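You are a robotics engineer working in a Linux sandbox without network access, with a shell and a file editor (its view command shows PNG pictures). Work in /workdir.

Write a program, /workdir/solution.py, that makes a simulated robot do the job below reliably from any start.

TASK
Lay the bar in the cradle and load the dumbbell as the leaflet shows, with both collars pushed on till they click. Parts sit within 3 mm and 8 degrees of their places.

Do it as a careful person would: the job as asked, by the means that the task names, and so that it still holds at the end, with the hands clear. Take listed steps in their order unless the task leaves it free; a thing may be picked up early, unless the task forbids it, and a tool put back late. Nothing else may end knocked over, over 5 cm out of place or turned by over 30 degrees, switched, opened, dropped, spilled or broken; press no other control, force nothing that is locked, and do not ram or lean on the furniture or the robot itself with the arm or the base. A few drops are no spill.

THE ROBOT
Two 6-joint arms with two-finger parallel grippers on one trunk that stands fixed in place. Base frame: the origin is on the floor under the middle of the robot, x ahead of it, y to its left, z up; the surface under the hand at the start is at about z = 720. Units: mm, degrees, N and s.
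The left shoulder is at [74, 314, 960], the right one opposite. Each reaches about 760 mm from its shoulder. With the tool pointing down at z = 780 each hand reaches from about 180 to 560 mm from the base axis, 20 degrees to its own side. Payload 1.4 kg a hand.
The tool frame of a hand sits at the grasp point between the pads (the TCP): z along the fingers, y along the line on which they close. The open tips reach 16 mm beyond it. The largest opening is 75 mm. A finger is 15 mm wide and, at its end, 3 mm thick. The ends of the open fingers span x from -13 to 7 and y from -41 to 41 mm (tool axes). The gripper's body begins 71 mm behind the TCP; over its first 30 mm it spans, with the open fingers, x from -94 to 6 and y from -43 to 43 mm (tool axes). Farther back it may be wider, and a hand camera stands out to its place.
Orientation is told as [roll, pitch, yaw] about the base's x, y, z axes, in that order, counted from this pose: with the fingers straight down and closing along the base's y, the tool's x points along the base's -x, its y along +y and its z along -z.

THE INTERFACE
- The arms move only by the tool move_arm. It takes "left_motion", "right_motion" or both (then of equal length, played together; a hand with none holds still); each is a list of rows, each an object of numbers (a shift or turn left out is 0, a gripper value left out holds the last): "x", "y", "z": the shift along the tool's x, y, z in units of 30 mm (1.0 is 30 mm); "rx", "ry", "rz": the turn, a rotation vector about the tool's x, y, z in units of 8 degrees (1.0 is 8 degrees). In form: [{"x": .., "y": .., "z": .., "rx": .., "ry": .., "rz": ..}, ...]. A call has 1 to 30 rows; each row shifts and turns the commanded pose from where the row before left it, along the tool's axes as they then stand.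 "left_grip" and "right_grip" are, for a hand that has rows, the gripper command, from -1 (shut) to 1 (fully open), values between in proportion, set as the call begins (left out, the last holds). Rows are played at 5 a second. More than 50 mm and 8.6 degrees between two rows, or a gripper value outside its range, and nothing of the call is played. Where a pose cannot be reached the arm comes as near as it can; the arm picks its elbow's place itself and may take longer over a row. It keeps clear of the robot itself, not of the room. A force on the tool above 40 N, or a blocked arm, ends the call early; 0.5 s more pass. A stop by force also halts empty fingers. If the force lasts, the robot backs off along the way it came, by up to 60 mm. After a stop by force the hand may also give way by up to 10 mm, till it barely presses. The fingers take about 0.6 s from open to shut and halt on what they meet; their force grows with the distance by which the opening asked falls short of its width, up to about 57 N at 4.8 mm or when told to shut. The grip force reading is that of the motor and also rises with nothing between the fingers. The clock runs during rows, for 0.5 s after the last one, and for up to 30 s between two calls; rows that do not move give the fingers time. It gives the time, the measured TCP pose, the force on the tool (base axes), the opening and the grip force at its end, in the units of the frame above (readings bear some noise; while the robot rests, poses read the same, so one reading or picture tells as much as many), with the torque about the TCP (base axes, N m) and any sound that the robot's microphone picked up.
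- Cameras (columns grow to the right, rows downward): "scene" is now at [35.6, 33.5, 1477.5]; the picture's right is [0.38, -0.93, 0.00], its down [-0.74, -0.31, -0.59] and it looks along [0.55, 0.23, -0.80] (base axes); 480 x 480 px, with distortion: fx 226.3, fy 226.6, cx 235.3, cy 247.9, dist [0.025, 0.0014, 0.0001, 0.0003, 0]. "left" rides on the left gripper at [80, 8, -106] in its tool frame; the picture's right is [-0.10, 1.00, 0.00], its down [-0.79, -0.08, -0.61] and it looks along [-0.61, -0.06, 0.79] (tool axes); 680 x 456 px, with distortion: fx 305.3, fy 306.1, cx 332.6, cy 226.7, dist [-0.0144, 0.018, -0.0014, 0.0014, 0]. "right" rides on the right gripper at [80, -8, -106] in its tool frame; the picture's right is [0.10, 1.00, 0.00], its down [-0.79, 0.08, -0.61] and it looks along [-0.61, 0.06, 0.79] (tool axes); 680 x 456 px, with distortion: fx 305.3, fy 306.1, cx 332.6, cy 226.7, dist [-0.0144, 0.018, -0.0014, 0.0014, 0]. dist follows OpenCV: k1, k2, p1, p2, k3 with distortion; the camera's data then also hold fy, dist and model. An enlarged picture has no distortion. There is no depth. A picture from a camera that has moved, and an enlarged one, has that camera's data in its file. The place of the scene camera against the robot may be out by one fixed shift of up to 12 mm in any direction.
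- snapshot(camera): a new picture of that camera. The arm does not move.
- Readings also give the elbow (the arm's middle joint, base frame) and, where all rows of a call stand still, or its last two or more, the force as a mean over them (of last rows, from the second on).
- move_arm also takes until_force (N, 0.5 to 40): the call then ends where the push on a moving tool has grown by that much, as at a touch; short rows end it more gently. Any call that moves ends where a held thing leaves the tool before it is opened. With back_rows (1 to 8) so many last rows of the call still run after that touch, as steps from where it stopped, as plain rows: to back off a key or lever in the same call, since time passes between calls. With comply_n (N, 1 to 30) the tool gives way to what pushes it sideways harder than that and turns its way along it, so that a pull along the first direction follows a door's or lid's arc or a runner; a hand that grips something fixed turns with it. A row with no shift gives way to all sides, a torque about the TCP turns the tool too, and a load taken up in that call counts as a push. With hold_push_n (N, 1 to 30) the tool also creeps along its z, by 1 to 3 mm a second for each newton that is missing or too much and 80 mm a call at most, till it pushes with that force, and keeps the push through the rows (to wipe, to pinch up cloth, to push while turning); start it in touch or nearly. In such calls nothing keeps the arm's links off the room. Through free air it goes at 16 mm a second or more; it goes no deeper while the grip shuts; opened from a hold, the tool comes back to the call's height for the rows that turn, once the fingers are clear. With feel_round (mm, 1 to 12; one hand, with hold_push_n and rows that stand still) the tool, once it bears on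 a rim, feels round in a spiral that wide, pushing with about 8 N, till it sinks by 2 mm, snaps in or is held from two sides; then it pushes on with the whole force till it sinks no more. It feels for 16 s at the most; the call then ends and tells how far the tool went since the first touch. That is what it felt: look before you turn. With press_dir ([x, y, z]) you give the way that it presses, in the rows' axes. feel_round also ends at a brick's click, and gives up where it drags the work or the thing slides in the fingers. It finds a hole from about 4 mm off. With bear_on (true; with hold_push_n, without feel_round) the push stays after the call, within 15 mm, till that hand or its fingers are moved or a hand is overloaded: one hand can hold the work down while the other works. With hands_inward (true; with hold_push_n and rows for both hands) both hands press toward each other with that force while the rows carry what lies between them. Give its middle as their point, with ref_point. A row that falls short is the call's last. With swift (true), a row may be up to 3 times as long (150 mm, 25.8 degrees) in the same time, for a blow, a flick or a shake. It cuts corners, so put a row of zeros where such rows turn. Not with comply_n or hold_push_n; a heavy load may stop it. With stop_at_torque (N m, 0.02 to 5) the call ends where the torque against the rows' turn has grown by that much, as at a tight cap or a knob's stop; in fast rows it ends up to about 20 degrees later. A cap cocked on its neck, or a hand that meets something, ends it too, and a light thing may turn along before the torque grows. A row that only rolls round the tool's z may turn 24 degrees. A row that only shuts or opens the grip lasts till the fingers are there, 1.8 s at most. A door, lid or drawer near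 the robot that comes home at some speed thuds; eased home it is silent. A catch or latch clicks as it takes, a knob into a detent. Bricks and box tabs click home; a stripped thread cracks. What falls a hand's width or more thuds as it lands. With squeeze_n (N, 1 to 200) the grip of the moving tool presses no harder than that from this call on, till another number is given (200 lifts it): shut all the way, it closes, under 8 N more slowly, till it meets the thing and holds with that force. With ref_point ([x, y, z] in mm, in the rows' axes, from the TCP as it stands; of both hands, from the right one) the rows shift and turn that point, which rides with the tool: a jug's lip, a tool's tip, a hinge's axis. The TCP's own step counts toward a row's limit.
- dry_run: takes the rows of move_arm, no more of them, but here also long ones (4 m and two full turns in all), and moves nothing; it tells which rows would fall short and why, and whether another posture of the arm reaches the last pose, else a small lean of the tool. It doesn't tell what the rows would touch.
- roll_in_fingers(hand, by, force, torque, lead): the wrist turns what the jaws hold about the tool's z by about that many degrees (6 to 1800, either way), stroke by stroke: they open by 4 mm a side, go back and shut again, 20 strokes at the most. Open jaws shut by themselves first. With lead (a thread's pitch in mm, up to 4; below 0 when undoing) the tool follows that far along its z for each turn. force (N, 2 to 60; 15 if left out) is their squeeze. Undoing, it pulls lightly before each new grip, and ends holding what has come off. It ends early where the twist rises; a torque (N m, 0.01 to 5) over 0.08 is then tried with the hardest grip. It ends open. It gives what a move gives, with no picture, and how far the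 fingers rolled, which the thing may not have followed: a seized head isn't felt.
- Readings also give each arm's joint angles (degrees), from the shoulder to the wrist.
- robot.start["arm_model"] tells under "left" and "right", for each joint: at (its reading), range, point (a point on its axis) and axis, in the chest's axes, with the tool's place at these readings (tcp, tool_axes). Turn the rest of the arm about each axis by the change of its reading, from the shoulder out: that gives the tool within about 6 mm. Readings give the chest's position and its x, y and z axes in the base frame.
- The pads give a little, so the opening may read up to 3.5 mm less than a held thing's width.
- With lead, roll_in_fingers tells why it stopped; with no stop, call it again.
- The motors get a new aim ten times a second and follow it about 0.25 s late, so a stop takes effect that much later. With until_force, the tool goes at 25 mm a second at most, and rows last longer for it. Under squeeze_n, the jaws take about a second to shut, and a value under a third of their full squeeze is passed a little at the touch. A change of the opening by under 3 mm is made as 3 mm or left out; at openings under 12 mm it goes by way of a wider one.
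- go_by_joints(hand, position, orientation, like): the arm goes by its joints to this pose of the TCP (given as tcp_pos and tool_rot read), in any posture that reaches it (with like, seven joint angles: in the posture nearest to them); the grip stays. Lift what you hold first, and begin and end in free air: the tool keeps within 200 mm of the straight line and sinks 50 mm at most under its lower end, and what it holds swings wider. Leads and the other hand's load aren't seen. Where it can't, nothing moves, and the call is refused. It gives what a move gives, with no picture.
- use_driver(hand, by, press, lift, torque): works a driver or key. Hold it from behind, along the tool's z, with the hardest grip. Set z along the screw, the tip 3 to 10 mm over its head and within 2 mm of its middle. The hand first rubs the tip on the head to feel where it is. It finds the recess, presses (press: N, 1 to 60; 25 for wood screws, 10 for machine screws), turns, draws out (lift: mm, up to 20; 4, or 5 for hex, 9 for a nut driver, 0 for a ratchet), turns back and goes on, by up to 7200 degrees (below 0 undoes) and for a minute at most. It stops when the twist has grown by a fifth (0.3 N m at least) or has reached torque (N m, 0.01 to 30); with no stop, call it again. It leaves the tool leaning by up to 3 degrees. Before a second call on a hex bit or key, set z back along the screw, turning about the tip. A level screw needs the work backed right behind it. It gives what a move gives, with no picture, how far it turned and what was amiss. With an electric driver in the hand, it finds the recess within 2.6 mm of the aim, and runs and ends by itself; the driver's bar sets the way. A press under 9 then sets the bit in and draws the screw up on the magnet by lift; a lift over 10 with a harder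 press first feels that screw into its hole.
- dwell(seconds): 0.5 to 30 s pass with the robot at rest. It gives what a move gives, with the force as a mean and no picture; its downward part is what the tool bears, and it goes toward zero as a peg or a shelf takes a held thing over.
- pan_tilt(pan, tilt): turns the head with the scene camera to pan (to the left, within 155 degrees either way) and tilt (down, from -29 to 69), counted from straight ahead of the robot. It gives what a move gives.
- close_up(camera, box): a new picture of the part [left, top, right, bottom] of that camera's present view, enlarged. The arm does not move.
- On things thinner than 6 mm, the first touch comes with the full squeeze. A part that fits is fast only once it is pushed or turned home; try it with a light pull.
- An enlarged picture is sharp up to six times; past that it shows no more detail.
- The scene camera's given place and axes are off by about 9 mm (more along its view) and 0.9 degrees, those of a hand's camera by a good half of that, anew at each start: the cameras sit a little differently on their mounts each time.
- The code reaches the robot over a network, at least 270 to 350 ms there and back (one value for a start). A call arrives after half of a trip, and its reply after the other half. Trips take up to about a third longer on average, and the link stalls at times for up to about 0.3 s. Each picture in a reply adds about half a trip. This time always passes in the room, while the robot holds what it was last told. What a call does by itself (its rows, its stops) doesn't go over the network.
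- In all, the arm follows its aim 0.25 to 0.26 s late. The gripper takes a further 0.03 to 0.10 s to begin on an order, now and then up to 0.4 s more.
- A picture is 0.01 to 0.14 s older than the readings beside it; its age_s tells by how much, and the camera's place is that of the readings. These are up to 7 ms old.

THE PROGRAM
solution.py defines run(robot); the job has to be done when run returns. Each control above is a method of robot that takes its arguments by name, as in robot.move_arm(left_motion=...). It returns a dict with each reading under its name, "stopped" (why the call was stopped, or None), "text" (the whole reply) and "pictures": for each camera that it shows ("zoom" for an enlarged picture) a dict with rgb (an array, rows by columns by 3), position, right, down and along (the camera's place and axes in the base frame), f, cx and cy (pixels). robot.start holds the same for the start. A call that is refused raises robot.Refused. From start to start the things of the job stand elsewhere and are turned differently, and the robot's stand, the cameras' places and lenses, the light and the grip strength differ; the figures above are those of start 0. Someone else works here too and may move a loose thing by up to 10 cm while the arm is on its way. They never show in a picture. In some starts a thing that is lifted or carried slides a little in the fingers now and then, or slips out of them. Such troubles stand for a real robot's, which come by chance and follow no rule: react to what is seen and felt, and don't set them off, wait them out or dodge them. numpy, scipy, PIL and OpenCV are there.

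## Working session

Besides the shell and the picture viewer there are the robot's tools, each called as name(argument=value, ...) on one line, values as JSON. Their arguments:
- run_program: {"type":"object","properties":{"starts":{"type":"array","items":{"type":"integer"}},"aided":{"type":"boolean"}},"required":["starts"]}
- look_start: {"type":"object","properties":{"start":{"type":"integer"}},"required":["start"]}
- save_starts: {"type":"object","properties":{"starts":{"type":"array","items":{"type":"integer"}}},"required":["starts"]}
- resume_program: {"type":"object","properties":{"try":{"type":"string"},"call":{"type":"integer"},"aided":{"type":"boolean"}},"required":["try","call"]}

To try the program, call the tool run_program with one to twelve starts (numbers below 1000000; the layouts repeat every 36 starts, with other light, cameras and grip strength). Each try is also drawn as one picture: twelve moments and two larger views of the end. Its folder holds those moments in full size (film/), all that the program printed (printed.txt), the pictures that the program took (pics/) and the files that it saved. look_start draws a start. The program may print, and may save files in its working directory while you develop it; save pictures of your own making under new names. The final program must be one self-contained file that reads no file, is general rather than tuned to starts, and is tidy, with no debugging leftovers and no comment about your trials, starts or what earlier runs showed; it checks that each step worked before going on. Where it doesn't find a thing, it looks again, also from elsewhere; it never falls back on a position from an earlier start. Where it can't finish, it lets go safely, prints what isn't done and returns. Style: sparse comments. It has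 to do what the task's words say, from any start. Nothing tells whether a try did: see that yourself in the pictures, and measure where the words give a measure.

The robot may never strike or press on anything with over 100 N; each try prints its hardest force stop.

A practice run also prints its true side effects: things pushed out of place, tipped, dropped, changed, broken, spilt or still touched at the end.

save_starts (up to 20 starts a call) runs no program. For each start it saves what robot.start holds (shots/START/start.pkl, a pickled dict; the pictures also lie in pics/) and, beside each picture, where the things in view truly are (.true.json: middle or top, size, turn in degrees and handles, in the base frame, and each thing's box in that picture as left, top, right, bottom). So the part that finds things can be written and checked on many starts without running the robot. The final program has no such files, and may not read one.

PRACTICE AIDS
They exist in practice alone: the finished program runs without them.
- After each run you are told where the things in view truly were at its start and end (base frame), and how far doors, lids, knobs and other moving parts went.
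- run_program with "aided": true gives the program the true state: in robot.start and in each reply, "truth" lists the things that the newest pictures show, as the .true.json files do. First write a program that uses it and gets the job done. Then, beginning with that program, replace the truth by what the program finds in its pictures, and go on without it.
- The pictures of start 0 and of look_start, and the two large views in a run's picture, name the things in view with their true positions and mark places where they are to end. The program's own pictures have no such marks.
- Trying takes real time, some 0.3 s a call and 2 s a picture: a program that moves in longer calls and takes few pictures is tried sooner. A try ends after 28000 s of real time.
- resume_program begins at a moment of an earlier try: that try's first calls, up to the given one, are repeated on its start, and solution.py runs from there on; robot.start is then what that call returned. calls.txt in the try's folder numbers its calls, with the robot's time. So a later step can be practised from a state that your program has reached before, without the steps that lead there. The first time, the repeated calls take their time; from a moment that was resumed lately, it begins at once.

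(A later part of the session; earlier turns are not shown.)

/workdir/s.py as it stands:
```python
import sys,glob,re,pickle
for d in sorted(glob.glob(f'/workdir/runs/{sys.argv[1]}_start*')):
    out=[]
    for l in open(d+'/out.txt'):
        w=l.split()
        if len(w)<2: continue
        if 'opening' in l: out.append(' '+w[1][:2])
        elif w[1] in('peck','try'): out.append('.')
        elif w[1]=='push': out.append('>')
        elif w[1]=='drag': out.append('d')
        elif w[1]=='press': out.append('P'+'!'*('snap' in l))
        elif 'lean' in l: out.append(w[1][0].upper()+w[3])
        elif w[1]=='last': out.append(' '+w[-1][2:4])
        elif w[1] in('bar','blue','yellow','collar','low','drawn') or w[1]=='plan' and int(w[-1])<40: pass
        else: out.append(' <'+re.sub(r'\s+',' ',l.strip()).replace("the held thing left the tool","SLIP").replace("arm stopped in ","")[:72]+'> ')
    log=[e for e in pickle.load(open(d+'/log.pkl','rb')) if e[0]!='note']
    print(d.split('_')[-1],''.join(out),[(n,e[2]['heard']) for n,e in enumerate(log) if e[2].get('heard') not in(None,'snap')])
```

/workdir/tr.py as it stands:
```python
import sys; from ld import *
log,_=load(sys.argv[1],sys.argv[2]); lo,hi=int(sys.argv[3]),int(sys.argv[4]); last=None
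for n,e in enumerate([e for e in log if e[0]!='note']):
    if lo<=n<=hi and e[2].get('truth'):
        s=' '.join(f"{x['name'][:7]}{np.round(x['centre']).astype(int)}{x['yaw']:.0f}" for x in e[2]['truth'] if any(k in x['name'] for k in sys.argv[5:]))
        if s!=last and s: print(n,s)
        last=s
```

run_program(starts=[144,146,147,148,151,152,155,156,157,161,167,168], aided=true)

```text
start 144: the program ran to its end; ended at 745 s after 280 calls; force stops 0; side effects: none; picture: runs/044_start144/film.png
truly, at the start (base frame, mm): dumbbell bar middle [465.0, 374.0, 741.0], turned 173.0 degrees; blue weight plate middle [402.0, 523.0, 778.0], turned -4.0 degrees; yellow weight plate middle [471.0, 27.0, 767.0], turned 170.0 degrees; blue weight plate middle [398.0, 463.0, 778.0], turned -4.0 degrees; yellow weight plate middle [460.0, -32.0, 767.0], turned 170.0 degrees; red collar middle [408.0, 582.0, 752.0], turned -4.0 degrees; red collar middle [444.0, -90.0, 752.0], turned -10.0 degrees; bar rest middle [349.0, 240.0, 737.0], turned -90.0 degrees; white rope tray middle [375.0, -345.0, 745.0], turned -90.0 degrees; blue wound rope middle [335.0, -556.0, 736.0], turned -2.0 degrees; orange wound rope middle [452.0, -200.0, 736.0], turned -92.0 degrees; white rope tray middle [570.0, -345.0, 745.0], turned -90.0 degrees; plate rest middle [406.0, 522.0, 735.0], turned -94.0 degrees; green wound rope middle [333.0, -747.0, 736.0], turned 177.0 degrees; plate rest middle [457.0, -31.0, 732.0], turned -100.0 degrees; leaflet middle [708.0, 358.0, 853.0], turned -88.0 degrees
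truly, at the end (base frame, mm): dumbbell bar middle [519.0, 239.0, 788.0], turned 90.0 degrees; blue weight plate middle [519.0, 312.0, 787.0], turned 0.0 degrees; yellow weight plate middle [519.0, 325.0, 787.0], turned 0.0 degrees; blue weight plate middle [519.0, 166.0, 787.0], turned 180.0 degrees; yellow weight plate middle [519.0, 154.0, 787.0], turned 0.0 degrees; red collar middle [519.0, 342.0, 788.0], turned 0.0 degrees; red collar middle [519.0, 136.0, 788.0], turned 0.0 degrees; blue wound rope middle [335.0, -556.0, 736.0], turned -2.0 degrees; plate rest middle [406.0, 522.0, 735.0], turned -94.0 degrees; green wound rope middle [333.0, -747.0, 736.0], turned 177.0 degrees; white rope tray middle [375.0, -345.0, 745.0], turned -90.0 degrees; bar rest middle [349.0, 240.0, 737.0], turned -90.0 degrees

start 146: the program ran to its end; ended at 766 s after 292 calls; force stops 0; side effects: none; picture: runs/044_start146/film.png
truly, at the start (base frame, mm): dumbbell bar middle [564.0, 184.0, 746.0], turned 171.0 degrees; blue weight plate middle [481.0, 387.0, 778.0], turned -4.0 degrees; yellow weight plate middle [494.0, 19.0, 767.0], turned 165.0 degrees; blue weight plate middle [477.0, 327.0, 778.0], turned -4.0 degrees; yellow weight plate middle [479.0, -39.0, 767.0], turned 165.0 degrees; red collar middle [487.0, 446.0, 752.0], turned -4.0 degrees; red collar middle [459.0, -96.0, 752.0], turned -15.0 degrees; white rope tray middle [474.0, -395.0, 745.0], turned -90.0 degrees; blue wound rope middle [435.0, -606.0, 736.0], turned -2.0 degrees; plate rest middle [485.0, 386.0, 735.0], turned -94.0 degrees; orange wound rope middle [551.0, -250.0, 736.0], turned -92.0 degrees; bar rest middle [449.0, 190.0, 737.0], turned -90.0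 degrees; green wound rope middle [432.0, -797.0, 736.0], turned 177.0 degrees
truly, at the end (base frame, mm): dumbbell bar middle [619.0, 190.0, 788.0], turned 90.0 degrees; blue weight plate middle [619.0, 263.0, 787.0], turned 0.0 degrees; yellow weight plate middle [619.0, 276.0, 787.0], turned 0.0 degrees; blue weight plate middle [619.0, 117.0, 787.0], turned 180.0 degrees; yellow weight plate middle [619.0, 105.0, 787.0], turned 0.0 degrees; red collar middle [619.0, 293.0, 788.0], turned 0.0 degrees; red collar middle [619.0, 88.0, 788.0], turned 0.0 degrees; blue wound rope middle [435.0, -606.0, 736.0], turned -2.0 degrees; white rope tray middle [474.0, -395.0, 745.0], turned -90.0 degrees; plate rest middle [483.0, 395.0, 735.0], turned -92.0 degrees; green wound rope middle [432.0, -797.0, 736.0], turned 177.0 degrees

start 147: the program ran to its end; ended at 804 s after 301 calls; force stops 0; side effects: none; picture: runs/044_start147/film.png
truly, at the start (base frame, mm): dumbbell bar middle [543.0, 6.0, 741.0], turned 173.0 degrees; blue weight plate middle [466.0, 318.0, 778.0], turned 16.0 degrees; yellow weight plate middle [472.0, -97.0, 767.0], turned -154.0 degrees; blue weight plate middle [482.0, 260.0, 778.0], turned 16.0 degrees; yellow weight plate middle [499.0, -151.0, 767.0], turned -154.0 degrees; red collar middle [451.0, 376.0, 752.0], turned 16.0 degrees; red collar middle [520.0, -207.0, 752.0], turned 26.0 degrees; bar rest middle [399.0, 140.0, 737.0], turned -90.0 degrees; white rope tray middle [425.0, -445.0, 745.0], turned -90.0 degrees; blue wound rope middle [385.0, -656.0, 736.0], turned -2.0 degrees; plate rest middle [470.0, 319.0, 735.0], turned -74.0 degrees; orange wound rope middle [502.0, -300.0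, 736.0], turned -92.0 degrees; plate rest middle [496.0, -152.0, 732.0], turned -64.0 degrees; white rope tray middle [620.0, -445.0, 745.0], turned -90.0 degrees
truly, at the end (base frame, mm): dumbbell bar middle [569.0, 140.0, 788.0], turned 90.0 degrees; blue weight plate middle [569.0, 213.0, 787.0], turned 0.0 degrees; yellow weight plate middle [569.0, 225.0, 787.0], turned 0.0 degrees; blue weight plate middle [569.0, 67.0, 787.0], turned 0.0 degrees; yellow weight plate middle [569.0, 54.0, 787.0], turned 0.0 degrees; red collar middle [569.0, 243.0, 788.0], turned 0.0 degrees; red collar middle [569.0, 37.0, 788.0], turned 0.0 degrees; blue wound rope middle [385.0, -656.0, 736.0], turned -2.0 degrees; white rope tray middle [425.0, -445.0, 745.0], turned -90.0 degrees; green wound rope middle [383.0, -847.0, 736.0], turned 177.0 degrees

start 148: the program ran to its end; ended at 715 s after 268 calls; force stops 0; side effects: none; picture: runs/044_start148/film.png
truly, at the start (base frame, mm): dumbbell bar middle [534.0, 206.0, 741.0], turned 103.0 degrees; blue weight plate middle [460.0, 435.0, 778.0], turned 8.0 degrees; yellow weight plate middle [520.0, 7.0, 767.0], turned -168.0 degrees; blue weight plate middle [468.0, 376.0, 778.0], turned 8.0 degrees; yellow weight plate middle [532.0, -51.0, 767.0], turned -168.0 degrees; red collar middle [453.0, 495.0, 752.0], turned 8.0 degrees; red collar middle [539.0, -111.0, 752.0], turned 12.0 degrees; white rope tray middle [475.0, -395.0, 745.0], turned -90.0 degrees; blue wound rope middle [435.0, -606.0, 736.0], turned -2.0 degrees; plate rest middle [464.0, 436.0, 735.0], turned -82.0 degrees; orange wound rope middle [552.0, -250.0, 736.0], turned -92.0 degrees; green wound rope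 middle [433.0, -797.0, 736.0], turned 177.0 degrees; bar rest middle [449.0, 190.0, 737.0], turned -90.0 degrees
truly, at the end (base frame, mm): dumbbell bar middle [619.0, 190.0, 788.0], turned 90.0 degrees; blue weight plate middle [619.0, 263.0, 787.0], turned 0.0 degrees; yellow weight plate middle [619.0, 275.0, 787.0], turned 0.0 degrees; blue weight plate middle [619.0, 117.0, 787.0], turned 0.0 degrees; yellow weight plate middle [620.0, 104.0, 787.0], turned 0.0 degrees; red collar middle [619.0, 292.0, 788.0], turned 0.0 degrees; red collar middle [620.0, 87.0, 788.0], turned 0.0 degrees; blue wound rope middle [435.0, -606.0, 736.0], turned -2.0 degrees; plate rest middle [463.0, 436.0, 735.0], turned -82.0 degrees; white rope tray middle [475.0, -395.0, 745.0], turned -90.0 degrees; green wound rope middle [433.0, -797.0, 736.0], turned 177.0 degrees

start 151: the program ran to its end; ended at 705 s after 266 calls; force stops 0; side effects: none; picture: runs/044_start151/film.png
truly, at the start (base frame, mm): dumbbell bar middle [416.0, 212.0, 741.0], turned -142.0 degrees; blue weight plate middle [290.0, 409.0, 778.0], turned -7.0 degrees; yellow weight plate middle [290.0, -84.0, 767.0], turned -141.0 degrees; blue weight plate middle [282.0, 349.0, 778.0], turned -7.0 degrees; yellow weight plate middle [328.0, -130.0, 767.0], turned -141.0 degrees; red collar middle [299.0, 468.0, 752.0], turned -7.0 degrees; red collar middle [361.0, -180.0, 752.0], turned 39.0 degrees; plate rest middle [294.0, 408.0, 735.0], turned -97.0 degrees; plate rest middle [325.0, -132.0, 732.0], turned -51.0 degrees; orange wound rope middle [401.0, -300.0, 736.0], turned -92.0 degrees; bar rest middle [300.0, 140.0, 737.0], turned -90.0 degrees
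truly, at the end (base frame, mm): dumbbell bar middle [469.0, 140.0, 788.0], turned 90.0 degrees; blue weight plate middle [469.0, 213.0, 787.0], turned 0.0 degrees; yellow weight plate middle [469.0, 225.0, 787.0], turned 0.0 degrees; blue weight plate middle [470.0, 67.0, 787.0], turned -180.0 degrees; yellow weight plate middle [470.0, 54.0, 787.0], turned 0.0 degrees; red collar middle [469.0, 243.0, 788.0], turned 0.0 degrees; red collar middle [470.0, 37.0, 788.0], turned 0.0 degrees; blue wound rope middle [285.0, -656.0, 736.0], turned -2.0 degrees; plate rest middle [292.0, 409.0, 735.0], turned -97.0 degrees; white rope tray middle [324.0, -445.0, 745.0], turned -90.0 degrees; green wound rope middle [282.0, -847.0, 736.0], turned 177.0 degrees; orange wound rope middle [401.0, -300.0, 736.0], turned -92.0 degrees

start 152: the program ran to its end; ended at 767 s after 266 calls; force stops 0; side effects: none; picture: runs/044_start152/film.png
truly, at the start (base frame, mm): dumbbell bar middle [459.0, 294.0, 741.0], turned 45.0 degrees; blue weight plate middle [462.0, 513.0, 778.0], turned -17.0 degrees; yellow weight plate middle [417.0, 92.0, 767.0], turned -152.0 degrees; blue weight plate middle [445.0, 456.0, 778.0], turned -17.0 degrees; yellow weight plate middle [446.0, 39.0, 767.0], turned -152.0 degrees; red collar middle [481.0, 570.0, 752.0], turned -17.0 degrees; red collar middle [469.0, -16.0, 752.0], turned 28.0 degrees; plate rest middle [443.0, 37.0, 732.0], turned -62.0 degrees; orange wound rope middle [452.0, -200.0, 736.0], turned -92.0 degrees; plate rest middle [466.0, 512.0, 735.0], turned -107.0 degrees; bar rest middle [349.0, 240.0, 737.0], turned -90.0 degrees; white rope tray middle [375.0, -345.0, 745.0], turned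 -90.0 degrees
truly, at the end (base frame, mm): dumbbell bar middle [519.0, 240.0, 788.0], turned -90.0 degrees; blue weight plate middle [519.0, 313.0, 787.0], turned 0.0 degrees; yellow weight plate middle [519.0, 326.0, 787.0], turned 0.0 degrees; blue weight plate middle [520.0, 167.0, 787.0], turned 0.0 degrees; yellow weight plate middle [520.0, 154.0, 787.0], turned 0.0 degrees; red collar middle [519.0, 343.0, 788.0], turned 0.0 degrees; red collar middle [520.0, 137.0, 788.0], turned 0.0 degrees; blue wound rope middle [335.0, -556.0, 736.0], turned -2.0 degrees; green wound rope middle [333.0, -747.0, 736.0], turned 177.0 degrees; white rope tray middle [375.0, -345.0, 745.0], turned -90.0 degrees; plate rest middle [466.0, 512.0, 735.0], turned -107.0 degrees; bar rest middle [349.0, 240.0, 737.0], turned -90.0 degrees

start 155: the program ran to its end; ended at 721 s after 274 calls; force stops 0; side effects: none; picture: runs/044_start155/film.png
truly, at the start (base frame, mm): dumbbell bar middle [373.0, 143.0, 741.0], turned -85.0 degrees; blue weight plate middle [437.0, 362.0, 778.0], turned -6.0 degrees; yellow weight plate middle [299.0, -49.0, 767.0], turned 177.0 degrees; blue weight plate middle [430.0, 303.0, 778.0], turned -6.0 degrees; yellow weight plate middle [296.0, -109.0, 767.0], turned 177.0 degrees; red collar middle [445.0, 422.0, 752.0], turned -6.0 degrees; red collar middle [287.0, -169.0, 752.0], turned -3.0 degrees; plate rest middle [293.0, -109.0, 732.0], turned -93.0 degrees; plate rest middle [441.0, 362.0, 735.0], turned -96.0 degrees; orange wound rope middle [401.0, -350.0, 736.0], turned -92.0 degrees; bar rest middle [300.0, 90.0, 737.0], turned -90.0 degrees
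truly, at the end (base frame, mm): dumbbell bar middle [469.0, 91.0, 788.0], turned -90.0 degrees; blue weight plate middle [469.0, 164.0, 787.0], turned 0.0 degrees; yellow weight plate middle [469.0, 176.0, 787.0], turned 0.0 degrees; blue weight plate middle [469.0, 17.0, 787.0], turned 0.0 degrees; yellow weight plate middle [469.0, 5.0, 787.0], turned 0.0 degrees; red collar middle [469.0, 193.0, 788.0], turned 0.0 degrees; red collar middle [469.0, -12.0, 788.0], turned 0.0 degrees; white rope tray middle [324.0, -495.0, 745.0], turned -90.0 degrees; blue wound rope middle [285.0, -706.0, 736.0], turned -2.0 degrees; orange wound rope middle [401.0, -350.0, 736.0], turned -92.0 degrees; white rope tray middle [520.0, -495.0, 745.0], turned -90.0 degrees; plate rest middle [477.0, 371.0, 735.0], turned -62.0 degrees

start 156: the program ran to its end; ended at 750 s after 282 calls; force stops 0; side effects: none; picture: runs/044_start156/film.png
truly, at the start (base frame, mm): dumbbell bar middle [452.0, 125.0, 746.0], turned -7.0 degrees; blue weight plate middle [429.0, 382.0, 778.0], turned -36.0 degrees; yellow weight plate middle [506.0, -25.0, 767.0], turned 149.0 degrees; blue weight plate middle [394.0, 333.0, 778.0], turned -36.0 degrees; yellow weight plate middle [475.0, -77.0, 767.0], turned 149.0 degrees; red collar middle [466.0, 429.0, 752.0], turned -36.0 degrees; red collar middle [439.0, -125.0, 752.0], turned -31.0 degrees; plate rest middle [472.0, -75.0, 732.0], turned -121.0 degrees; plate rest middle [433.0, 379.0, 735.0], turned -126.0 degrees; orange wound rope middle [502.0, -300.0, 736.0], turned -92.0 degrees; bar rest middle [387.0, 138.0, 737.0], turned -89.0 degrees; white rope tray middle [425.0, -445.0, 745.0], turned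 -90.0 degrees
truly, at the end (base frame, mm): dumbbell bar middle [569.0, 140.0, 788.0], turned -90.0 degrees; blue weight plate middle [569.0, 213.0, 787.0], turned 0.0 degrees; yellow weight plate middle [569.0, 226.0, 787.0], turned -180.0 degrees; blue weight plate middle [569.0, 67.0, 787.0], turned 0.0 degrees; yellow weight plate middle [570.0, 55.0, 787.0], turned 0.0 degrees; red collar middle [569.0, 243.0, 788.0], turned 0.0 degrees; red collar middle [569.0, 38.0, 788.0], turned 0.0 degrees; blue wound rope middle [385.0, -656.0, 736.0], turned -2.0 degrees; white rope tray middle [425.0, -445.0, 745.0], turned -90.0 degrees; plate rest middle [435.0, 381.0, 735.0], turned -126.0 degrees; green wound rope middle [383.0, -847.0, 736.0], turned 177.0 degrees

start 157: the program ran to its end; ended at 725 s after 273 calls; force stops 0; side effects: none; picture: runs/044_start157/film.png
truly, at the start (base frame, mm): dumbbell bar middle [471.0, 226.0, 741.0], turned -87.0 degrees; blue weight plate middle [524.0, 428.0, 778.0], turned 7.0 degrees; yellow weight plate middle [522.0, 41.0, 767.0], turned 165.0 degrees; blue weight plate middle [531.0, 368.0, 778.0], turned 7.0 degrees; yellow weight plate middle [506.0, -17.0, 767.0], turned 165.0 degrees; red collar middle [519.0, 488.0, 752.0], turned 7.0 degrees; red collar middle [485.0, -73.0, 752.0], turned -15.0 degrees; bar rest middle [399.0, 190.0, 737.0], turned -90.0 degrees; plate rest middle [503.0, -16.0, 732.0], turned -105.0 degrees; orange wound rope middle [502.0, -250.0, 736.0], turned -92.0 degrees; plate rest middle [528.0, 428.0, 735.0], turned -83.0 degrees; white rope tray middle [425.0, -395.0, 745.0], turned -90.0 degrees
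truly, at the end (base frame, mm): dumbbell bar middle [569.0, 190.0, 788.0], turned -90.0 degrees; blue weight plate middle [569.0, 264.0, 787.0], turned 0.0 degrees; yellow weight plate middle [569.0, 276.0, 787.0], turned 180.0 degrees; blue weight plate middle [569.0, 117.0, 787.0], turned 0.0 degrees; yellow weight plate middle [569.0, 105.0, 787.0], turned 0.0 degrees; red collar middle [569.0, 293.0, 788.0], turned 0.0 degrees; red collar middle [569.0, 87.0, 788.0], turned 0.0 degrees; blue wound rope middle [385.0, -606.0, 736.0], turned -2.0 degrees; white rope tray middle [425.0, -395.0, 745.0], turned -90.0 degrees; green wound rope middle [383.0, -797.0, 736.0], turned 177.0 degrees

start 161: the program ran to its end; ended at 807 s after 296 calls; force stops 0; side effects: none; picture: runs/044_start161/film.png
truly, at the start (base frame, mm): dumbbell bar middle [316.0, 206.0, 741.0], turned -36.0 degrees; blue weight plate middle [334.0, 406.0, 778.0], turned -11.0 degrees; yellow weight plate middle [446.0, -94.0, 767.0], turned 144.0 degrees; blue weight plate middle [323.0, 347.0, 778.0], turned -11.0 degrees; yellow weight plate middle [411.0, -143.0, 767.0], turned 144.0 degrees; red collar middle [348.0, 464.0, 752.0], turned -11.0 degrees; red collar middle [371.0, -189.0, 752.0], turned -36.0 degrees; plate rest middle [408.0, -141.0, 732.0], turned -126.0 degrees; plate rest middle [339.0, 405.0, 735.0], turned -101.0 degrees; orange wound rope middle [401.0, -300.0, 736.0], turned -92.0 degrees; bar rest middle [283.0, 140.0, 737.0], turned -91.0 degrees; white rope tray middle [324.0, -445.0, 745.0], turned -90.0 degrees
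truly, at the end (base frame, mm): dumbbell bar middle [469.0, 141.0, 788.0], turned -90.0 degrees; blue weight plate middle [469.0, 214.0, 787.0], turned 0.0 degrees; yellow weight plate middle [469.0, 226.0, 787.0], turned -180.0 degrees; blue weight plate middle [470.0, 68.0, 787.0], turned -180.0 degrees; yellow weight plate middle [469.0, 55.0, 787.0], turned -180.0 degrees; red collar middle [469.0, 244.0, 788.0], turned 0.0 degrees; red collar middle [470.0, 38.0, 788.0], turned 0.0 degrees; blue wound rope middle [285.0, -656.0, 736.0], turned -2.0 degrees; white rope tray middle [324.0, -445.0, 745.0], turned -90.0 degrees; plate rest middle [338.0, 407.0, 735.0], turned -101.0 degrees; green wound rope middle [282.0, -847.0, 736.0], turned 177.0 degrees; orange wound rope middle [401.0, -300.0, 736.0], turned -92.0 degrees; white rope tray middle [520.0, -445.0, 745.0], turned -90.0 degrees

start 167: the program ran to its end; ended at 784 s after 288 calls; force stops 0; side effects: none; picture: runs/044_start167/film.png
truly, at the start (base frame, mm): dumbbell bar middle [365.0, 126.0, 745.0], turned 37.0 degrees; blue weight plate middle [491.0, 339.0, 778.0], turned -36.0 degrees; yellow weight plate middle [485.0, -134.0, 767.0], turned -173.0 degrees; blue weight plate middle [456.0, 291.0, 778.0], turned -36.0 degrees; yellow weight plate middle [492.0, -193.0, 767.0], turned -173.0 degrees; red collar middle [528.0, 387.0, 752.0], turned -36.0 degrees; red collar middle [494.0, -254.0, 752.0], turned 7.0 degrees; white rope tray middle [375.0, -495.0, 745.0], turned -90.0 degrees; blue wound rope middle [335.0, -706.0, 736.0], turned -2.0 degrees; plate rest middle [494.0, 337.0, 735.0], turned -126.0 degrees; orange wound rope middle [452.0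, -350.0, 736.0], turned -92.0 degrees; white rope tray middle [570.0, -495.0, 745.0], turned -90.0 degrees; bar rest middle [338.0, 107.0, 737.0], turned -86.0 degrees; plate rest middle [489.0, -194.0, 732.0], turned -83.0 degrees
truly, at the end (base frame, mm): dumbbell bar middle [519.0, 90.0, 788.0], turned -90.0 degrees; blue weight plate middle [519.0, 163.0, 787.0], turned 0.0 degrees; yellow weight plate middle [519.0, 175.0, 787.0], turned -180.0 degrees; blue weight plate middle [519.0, 17.0, 787.0], turned 0.0 degrees; yellow weight plate middle [519.0, 4.0, 787.0], turned 0.0 degrees; red collar middle [519.0, 193.0, 788.0], turned 0.0 degrees; red collar middle [519.0, -13.0, 788.0], turned 0.0 degrees; white rope tray middle [375.0, -495.0, 745.0], turned -90.0 degrees; blue wound rope middle [335.0, -706.0, 736.0], turned -2.0 degrees; orange wound rope middle [452.0, -350.0, 736.0], turned -92.0 degrees

start 168: the program ran to its end; ended at 249 s after 94 calls; force stops 0; side effects: none; picture: runs/044_start168/film.png
truly, at the start (base frame, mm): dumbbell bar middle [480.0, 191.0, 745.0], turned -168.0 degrees; blue weight plate middle [528.0, 402.0, 778.0], turned -12.0 degrees; yellow weight plate middle [490.0, -44.0, 767.0], turned 169.0 degrees; blue weight plate middle [516.0, 344.0, 778.0], turned -12.0 degrees; yellow weight plate middle [478.0, -103.0, 767.0], turned 169.0 degrees; red collar middle [542.0, 461.0, 752.0], turned -12.0 degrees; red collar middle [461.0, -161.0, 752.0], turned -11.0 degrees; white rope tray middle [474.0, -445.0, 745.0], turned -90.0 degrees; blue wound rope middle [435.0, -656.0, 736.0], turned -2.0 degrees; orange wound rope middle [551.0, -300.0, 736.0], turned -92.0 degrees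; plate rest middle [533.0, 402.0, 735.0], turned -102.0 degrees; bar rest middle [437.0, 182.0, 737.0], turned -114.0 degrees
truly, at the end (base frame, mm): dumbbell bar middle [620.0, 141.0, 788.0], turned 90.0 degrees; blue weight plate middle [528.0, 403.0, 778.0], turned -11.0 degrees; yellow weight plate middle [490.0, -44.0, 767.0], turned 169.0 degrees; blue weight plate middle [556.0, 320.0, 749.0], turned -66.0 degrees; yellow weight plate middle [478.0, -103.0, 767.0], turned 169.0 degrees; red collar middle [542.0, 461.0, 752.0], turned -12.0 degrees; red collar middle [461.0, -161.0, 752.0], turned -11.0 degrees; blue wound rope middle [435.0, -656.0, 736.0], turned -2.0 degrees; white rope tray middle [474.0, -445.0, 745.0], turned -90.0 degrees
```

```bash
cd /workdir; python3 s.py 044 | sed 's/<[0-9]* Not done[^>]*>//g; s/<[0-9]* TROUBLE .test drop[^>]*>//g; s/  */ /g'
```

```text
start144 baL25. blL25 <49 DROP blue plate [-112.4 203.5 37.6]> <56 spot blue plate True [-109.5 134.3 -59.6] [-0. -0.02 1. ] False> <56 plan left -1 260> bl blR60.> blL25.> yeL25.>P yeL25.>P coL25.>P! coL25.>P! <276 tidy (3.0915277416258826, 0.29295125989051074)> 86 97 90 87 0 98 97 83 []
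start146 baL30.. blL40 <59 DROP blue plate [-128.5 123.9 50.2]> <66 spot blue plate True [-123.1 164.8 -10.5] [-0.04 -0.78 0.62] False> <66 plan left -1 260> bl blR60.> blL30.> yeL35.>P yeL45.>P <223 spot collar True [-132.1 266.2 -34.5] [0.07 1. 0.01] True> coL30.>P! coL50.>P! <288 tidy (0.12159484510753606, 0.09033105455196803)> 88 99 0 0 99 0 98 85 []
start147 baL25. blL40 <45 DROP blue plate [-87. 121.1 54.3]> <52 spot blue plate True [-83. 121.6 -9.2] [-0.28 0.96 0. ] True> blL40.> blL25.> yeL25.>P yeR50..>>P coL25..>P! <234 spot collar True [ -51.1 -345.8 -35.9] [-0.44 0.9 -0.01] True> coR30 <244 TROUBLE 'the right row 12 (right hand): SLIP; the commanded pose is > <251 spot collar True [ -21.8 -391.7 -36.4] [-1. 0. 0.01] True> coR30..>P! <297 tidy (0.45963168747764654, 0.17408007212261717)> 93 93 90 97 0 0 98 86 []
start148 baL35. blL40.> blL30.> yeL35.>P yeL45.>P coR50 <183 DROP collar [ -71.5 -288.6 6.6]> <190 spot collar True [ -80. -334.9 -45.5] [ 0.09 -0.49 0.87] False> <193 spot collar True [-163.5 305.6 -35.1] [-0.12 0.99 0.01] True> coL30.>P! coR50.>P! <264 tidy (0.19237310460447252, 0.12154604339411984)> 84 98 88 96 0 96 0 86 []
start151 baL25. blL30 <45 DROP blue plate [-103.3 107.2 57.8]> <52 spot blue plate True [-102.1 178.5 -54.5] [ 0.13 -0.04 0.99] False> <52 plan left -1 260> bl blR35.> blL25.> yeL25.>P yeR35.>P coR25.>P! <229 spot collar True [-169.5 329. -34.8] [0.13 0.99 0.01] True> coL25..>P! <262 tidy (0.4112469543260035, 0.05960483658701756)> 89 98 95 99 0 0 0 91 []
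start152 baL25 <23 DROP bar [-17.8 17.4 61.3]> <30 spot bar False [ 13.7 -11.7 -47.3] [-0.71 0.7 -0.02] False> <34 located bar [-12.8 20.3 -43.9] [-0.78 0.63 -0.02] False> <36 spot bar False [-24.4 10.1 -36.6] [-0.66 0.75 -0.08] False> <36 TROUBLE 'the bar is not where it was')> <42 located bar [-44. 1.2 6.4] [-0.82 0.57 0.08] False> <44 spot bar True [-33.6 10.2 -13.6] [ 0.55 -0.74 0.38] False> baL25. blL25.> blL25.> yeL25.>P yeL25.>P coR40.>P! coL25 <246 swing 6> .>>P! <262 tidy (0.1350422656394583, 0.054343211121280224)> 82 99 95 96 96 0 0 92 []
start155 baL25.. blL35..> blL25.> yeL25.>P yeL35.>P coR25 <182 DROP collar [ -92.1 -212. 25.2]> <189 spot collar True [-101.8 -210.8 -35.2] [-0.01 1. 0. ] True> <191 spot collar True [ -91.5 -211.3 -44.7] [ 0.04 1. -0.06] False> coR25..>P! co <233 TROUBLE 'the fingers missed the collar')> <239 spot collar True [-25.1 328.4 -35.4] [-0.42 0.91 -0.01] True> coL25.>P! <270 tidy (0.1564137624507277, 0.09448995120057609)> 94 0 88 99 99 0 0 92 []
start156 baL30. blL35 <48 DROP blue plate [-157. 172.9 52.4]> <55 spot blue plate True [-138.7 201. -8.8] [-0.43 -0.61 0.66] False> <55 plan left -1 260> bl blR45.> blL25.> yeL25.>P yeL40.>P coR36.>P! coL25..>P! <278 tidy (0.15985844408505567, 0.019818711985369917)> 92 0 92 0 94 0 0 95 []
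start157 baL25 <23 DROP bar [-100.3 5. 69. ]> <30 spot bar True [-77. 6.7 -47.8] [-0.14 0.99 0. ] False> baL25. yeddddd <72 room 7.913295545812986> bl <82 swing -6> L35.> blL25.> yeL25..>P yeL40.>P coR34..>P! coL25.>P! <269 tidy (0.05037440143991345, 0.11735252845380281)> 85 90 95 0 98 0 0 89 []
start161 baL25.. blL30 <57 DROP blue plate [-95.7 102.9 31.9]> <64 spot blue plate True [-87.6 164.3 -45.2] [ 0.19 -0.3 0.94] False> <64 plan left -1 260> bl blR35.> blL25.> yeL25.>P yeL30.>P coL25.>>>P! coR25.>P! <291 tidy (0.36234194359095306, 0.1171602123243344)> 87 98 84 0 0 0 0 91 []
start167 baL25.. blL40 <54 DROP blue plate [-67.6 199.7 54.3]> <61 spot blue plate True [-50.1 226.2 -10.9] [-0.51 -0.65 0.57] False> <61 plan left -1 260> bl blR35.> blL25.> yeL25.>P yeR35.>P <212 spot collar True [ 6.1 297.1 -34.8] [0.57 0.82 0.01] True> coL25.>>>P! coR25.>P! <283 tidy (0.4078174424951718, 0.04630404608594557)> 82 0 88 0 0 95 0 92 []
start168 baL35. blL50 <50 DROP blue plate [-74.7 129.2 51.9]> <57 spot blue plate True [-64.1 178.5 -38.3] [ 0.39 -0.28 0.88] False> <57 plan left -1 453> <69 TROUBLE 'the blue plate cannot be gripped as it lies')> <70 plan left -1 453> <74 TROUBLE 'the blue plate cannot be gripped as it lies')> <75 plan left -1 453> <79 TROUBLE 'the blue plate cannot be gripped as it lies')> <80 plan left -1 453> <84 TROUBLE 'the blue plate cannot be gripped as it lies')> <85 plan left -1 453> <89 TROUBLE 'the blue plate cannot be gripped as it lies')> <90 The job cannot be finished: the blue plate cannot be gripped as it li> 82 90 []
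```

```bash
cd /workdir && ls && wc -l src/*.py && cat build.sh final.py && python3 tr.py 044 155 215 245 "plate rest" collar | cut -c1-260
```

```text
build.sh
ed.py
exp.py
exp1.py
exp2.py
exp3.py
final.py
final_v1.py
fing.py
fr.py
geo.py
ld.py
mont.py
o.sh
ortho0.py
out.txt
pics
replay.py
resume.py
rp.py
runs
s.py
shots
show.py
smoke.py
solution.py
src
src_v1
src_v2
src_v3
src_v4
src_v5
st.py
start0
t1.py
t10.py
t11.py
t12.py
t13.py
t14.py
t15.py
t16.py
t17.py
t18.py
t19.py
t2.py
t20.py
t21.py
t22.py
t23.py
t24.py
t25.py
t26.py
t27.py
t28.py
t29.py
t3.py
t30.py
t31.py
t32.py
t4.py
t5.py
t6.py
t7.py
t8.py
t9.py
tab.py
tmp
tr.py
  161 src/a_base.py
  133 src/b_shapes.py
  253 src/c_view.py
  223 src/d_arm.py
   70 src/dev.py
  320 src/e_world.py
   23 src/exp_arm.py
  197 src/f_plan.py
  545 src/g_job.py
    9 src/h_run.py
 1934 total
#!/bin/bash
cd /workdir; cat src/[a-h]_*.py src/dev.py ${1:-exp.py} > solution.py; python3 -c "import solution"
import glob,re
s=''.join(open(f).read() for f in sorted(glob.glob('/workdir/src/[a-h]_*.py')))
s=''.join(l for l in s.splitlines(True) if not (l.strip().startswith('debug(') or l.rstrip().endswith('# dev') or 'thing.merit' in l))
open('/workdir/solution.py','w').write(s)
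import solution
print(len(s.splitlines()),'lines; longest',max(map(len,s.splitlines())))
215 red col[445 422 752]-6 red col[469 -14 787]0 plate r[ 292 -109  732]-94 plate r[441 362 735]-96
219 red col[445 422 752]-6 red col[470 -12 788]-1 plate r[ 292 -109  732]-94 plate r[441 362 735]-96
220 red col[445 422 752]-6 red col[470 -12 788]0 plate r[ 292 -109  732]-94 plate r[441 362 735]-96
223 red col[445 422 752]-6 red col[470 -12 788]0 plate r[441 362 735]-96
233 red col[450 424 755]25 red col[470 -12 788]0 plate r[477 371 735]-62
234 red col[447 422 752]28 red col[470 -12 788]0 plate r[477 371 735]-62
```

```bash
cd /workdir && python3 show.py 044 155 215 245 f | cut -c1-260
```

```text
215 r 23 to [425.   5. 862.] err [-0.4 -0.2 -1.5] [-0.1  0.2 -0.1  0.2 -0.5 -0.1]
217 r 7 to [443.   4. 830.] err [-0.5 -0.5 -0.3] [-0.1  0.  -0.1  0.3 -0.2 -0.1]
218 r 7 to [452.   4. 814.] err [-1.   1.6  0.2] [ 0.2  0.2 -0.5  0.5 -0.2  0. ]
219 ['heard: snap']
221 r 10 to [424.   5. 862.] err [-1.2 -1.6 -1.9] [-0.   0.   0.3  0.   0.  -0.2]
224 r 31 to [ 170. -541. 1000.] err [1.5 1.  1.6] [ 0.3 -0.5  0.1 -0.2 -0.1  0.3]
225 l 17 to [396. 399. 825.] err [-0.8  0.1 -0.2] [-0.1 -0.  -0.   0.2 -0.2  0. ]
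227 l 2 to [411. 406. 800.] err [0.3 0.1 0.1] [-0.1  0.  -0.1  0.1 -0.3  0.1]
229 l 6 to [421. 411. 783.] err [-0.1 -0.1 -0.3] [ 0.  -0.   0.3 -0.5 -0.  -0.2]
230 l 6 to [436. 419. 758.] err [1.9 0.4 1.4] [ 0.  -0.1 -0.  -0.4 -0.  -0.1]
232 l 10 to [436. 419. 758.] err [-0.6  0.2 -0. ] [ 0.  -0.  -0.   0.2  0.2 -0.2]
235 l 7 to [419. 411. 793.] err [-0.7 -0.5  0. ] [ 0.  -0.1  0.2 -0.1 -0.  -0.1]
236 l 2 to [396. 400. 825.] err [ 0.6 -0.4  0.7] [ 0.2 -0.2  0.2 -0.4  0.3 -0.2]
238 l 2 to [411. 407. 800.] err [ 0.4 -0.1 -0.1] [ 0.   0.2 -0.4  0.5  0.   0.1]
240 l 18 to [433. 436. 808.] err [-4.  -1.2 -2.9] [-0.1  0.   0.7 -0.1  0.4 -0.1]
242 l 5 to [440. 432. 789.] err [1.5 2.1 1.5] [-0.1  0.  -0.5  0.3  0.1  0. ]
243 l 7 to [445. 423. 761.] err [2.  0.9 1.2] [ 0.1 -0.1 -0.3  0.   0.1  0.2]
245 l 9 to [446. 421. 761.] err [0.2 0.6 0.6] [-0.1 -0.1  0.1 -0.1 -0.1 -0. ]
```

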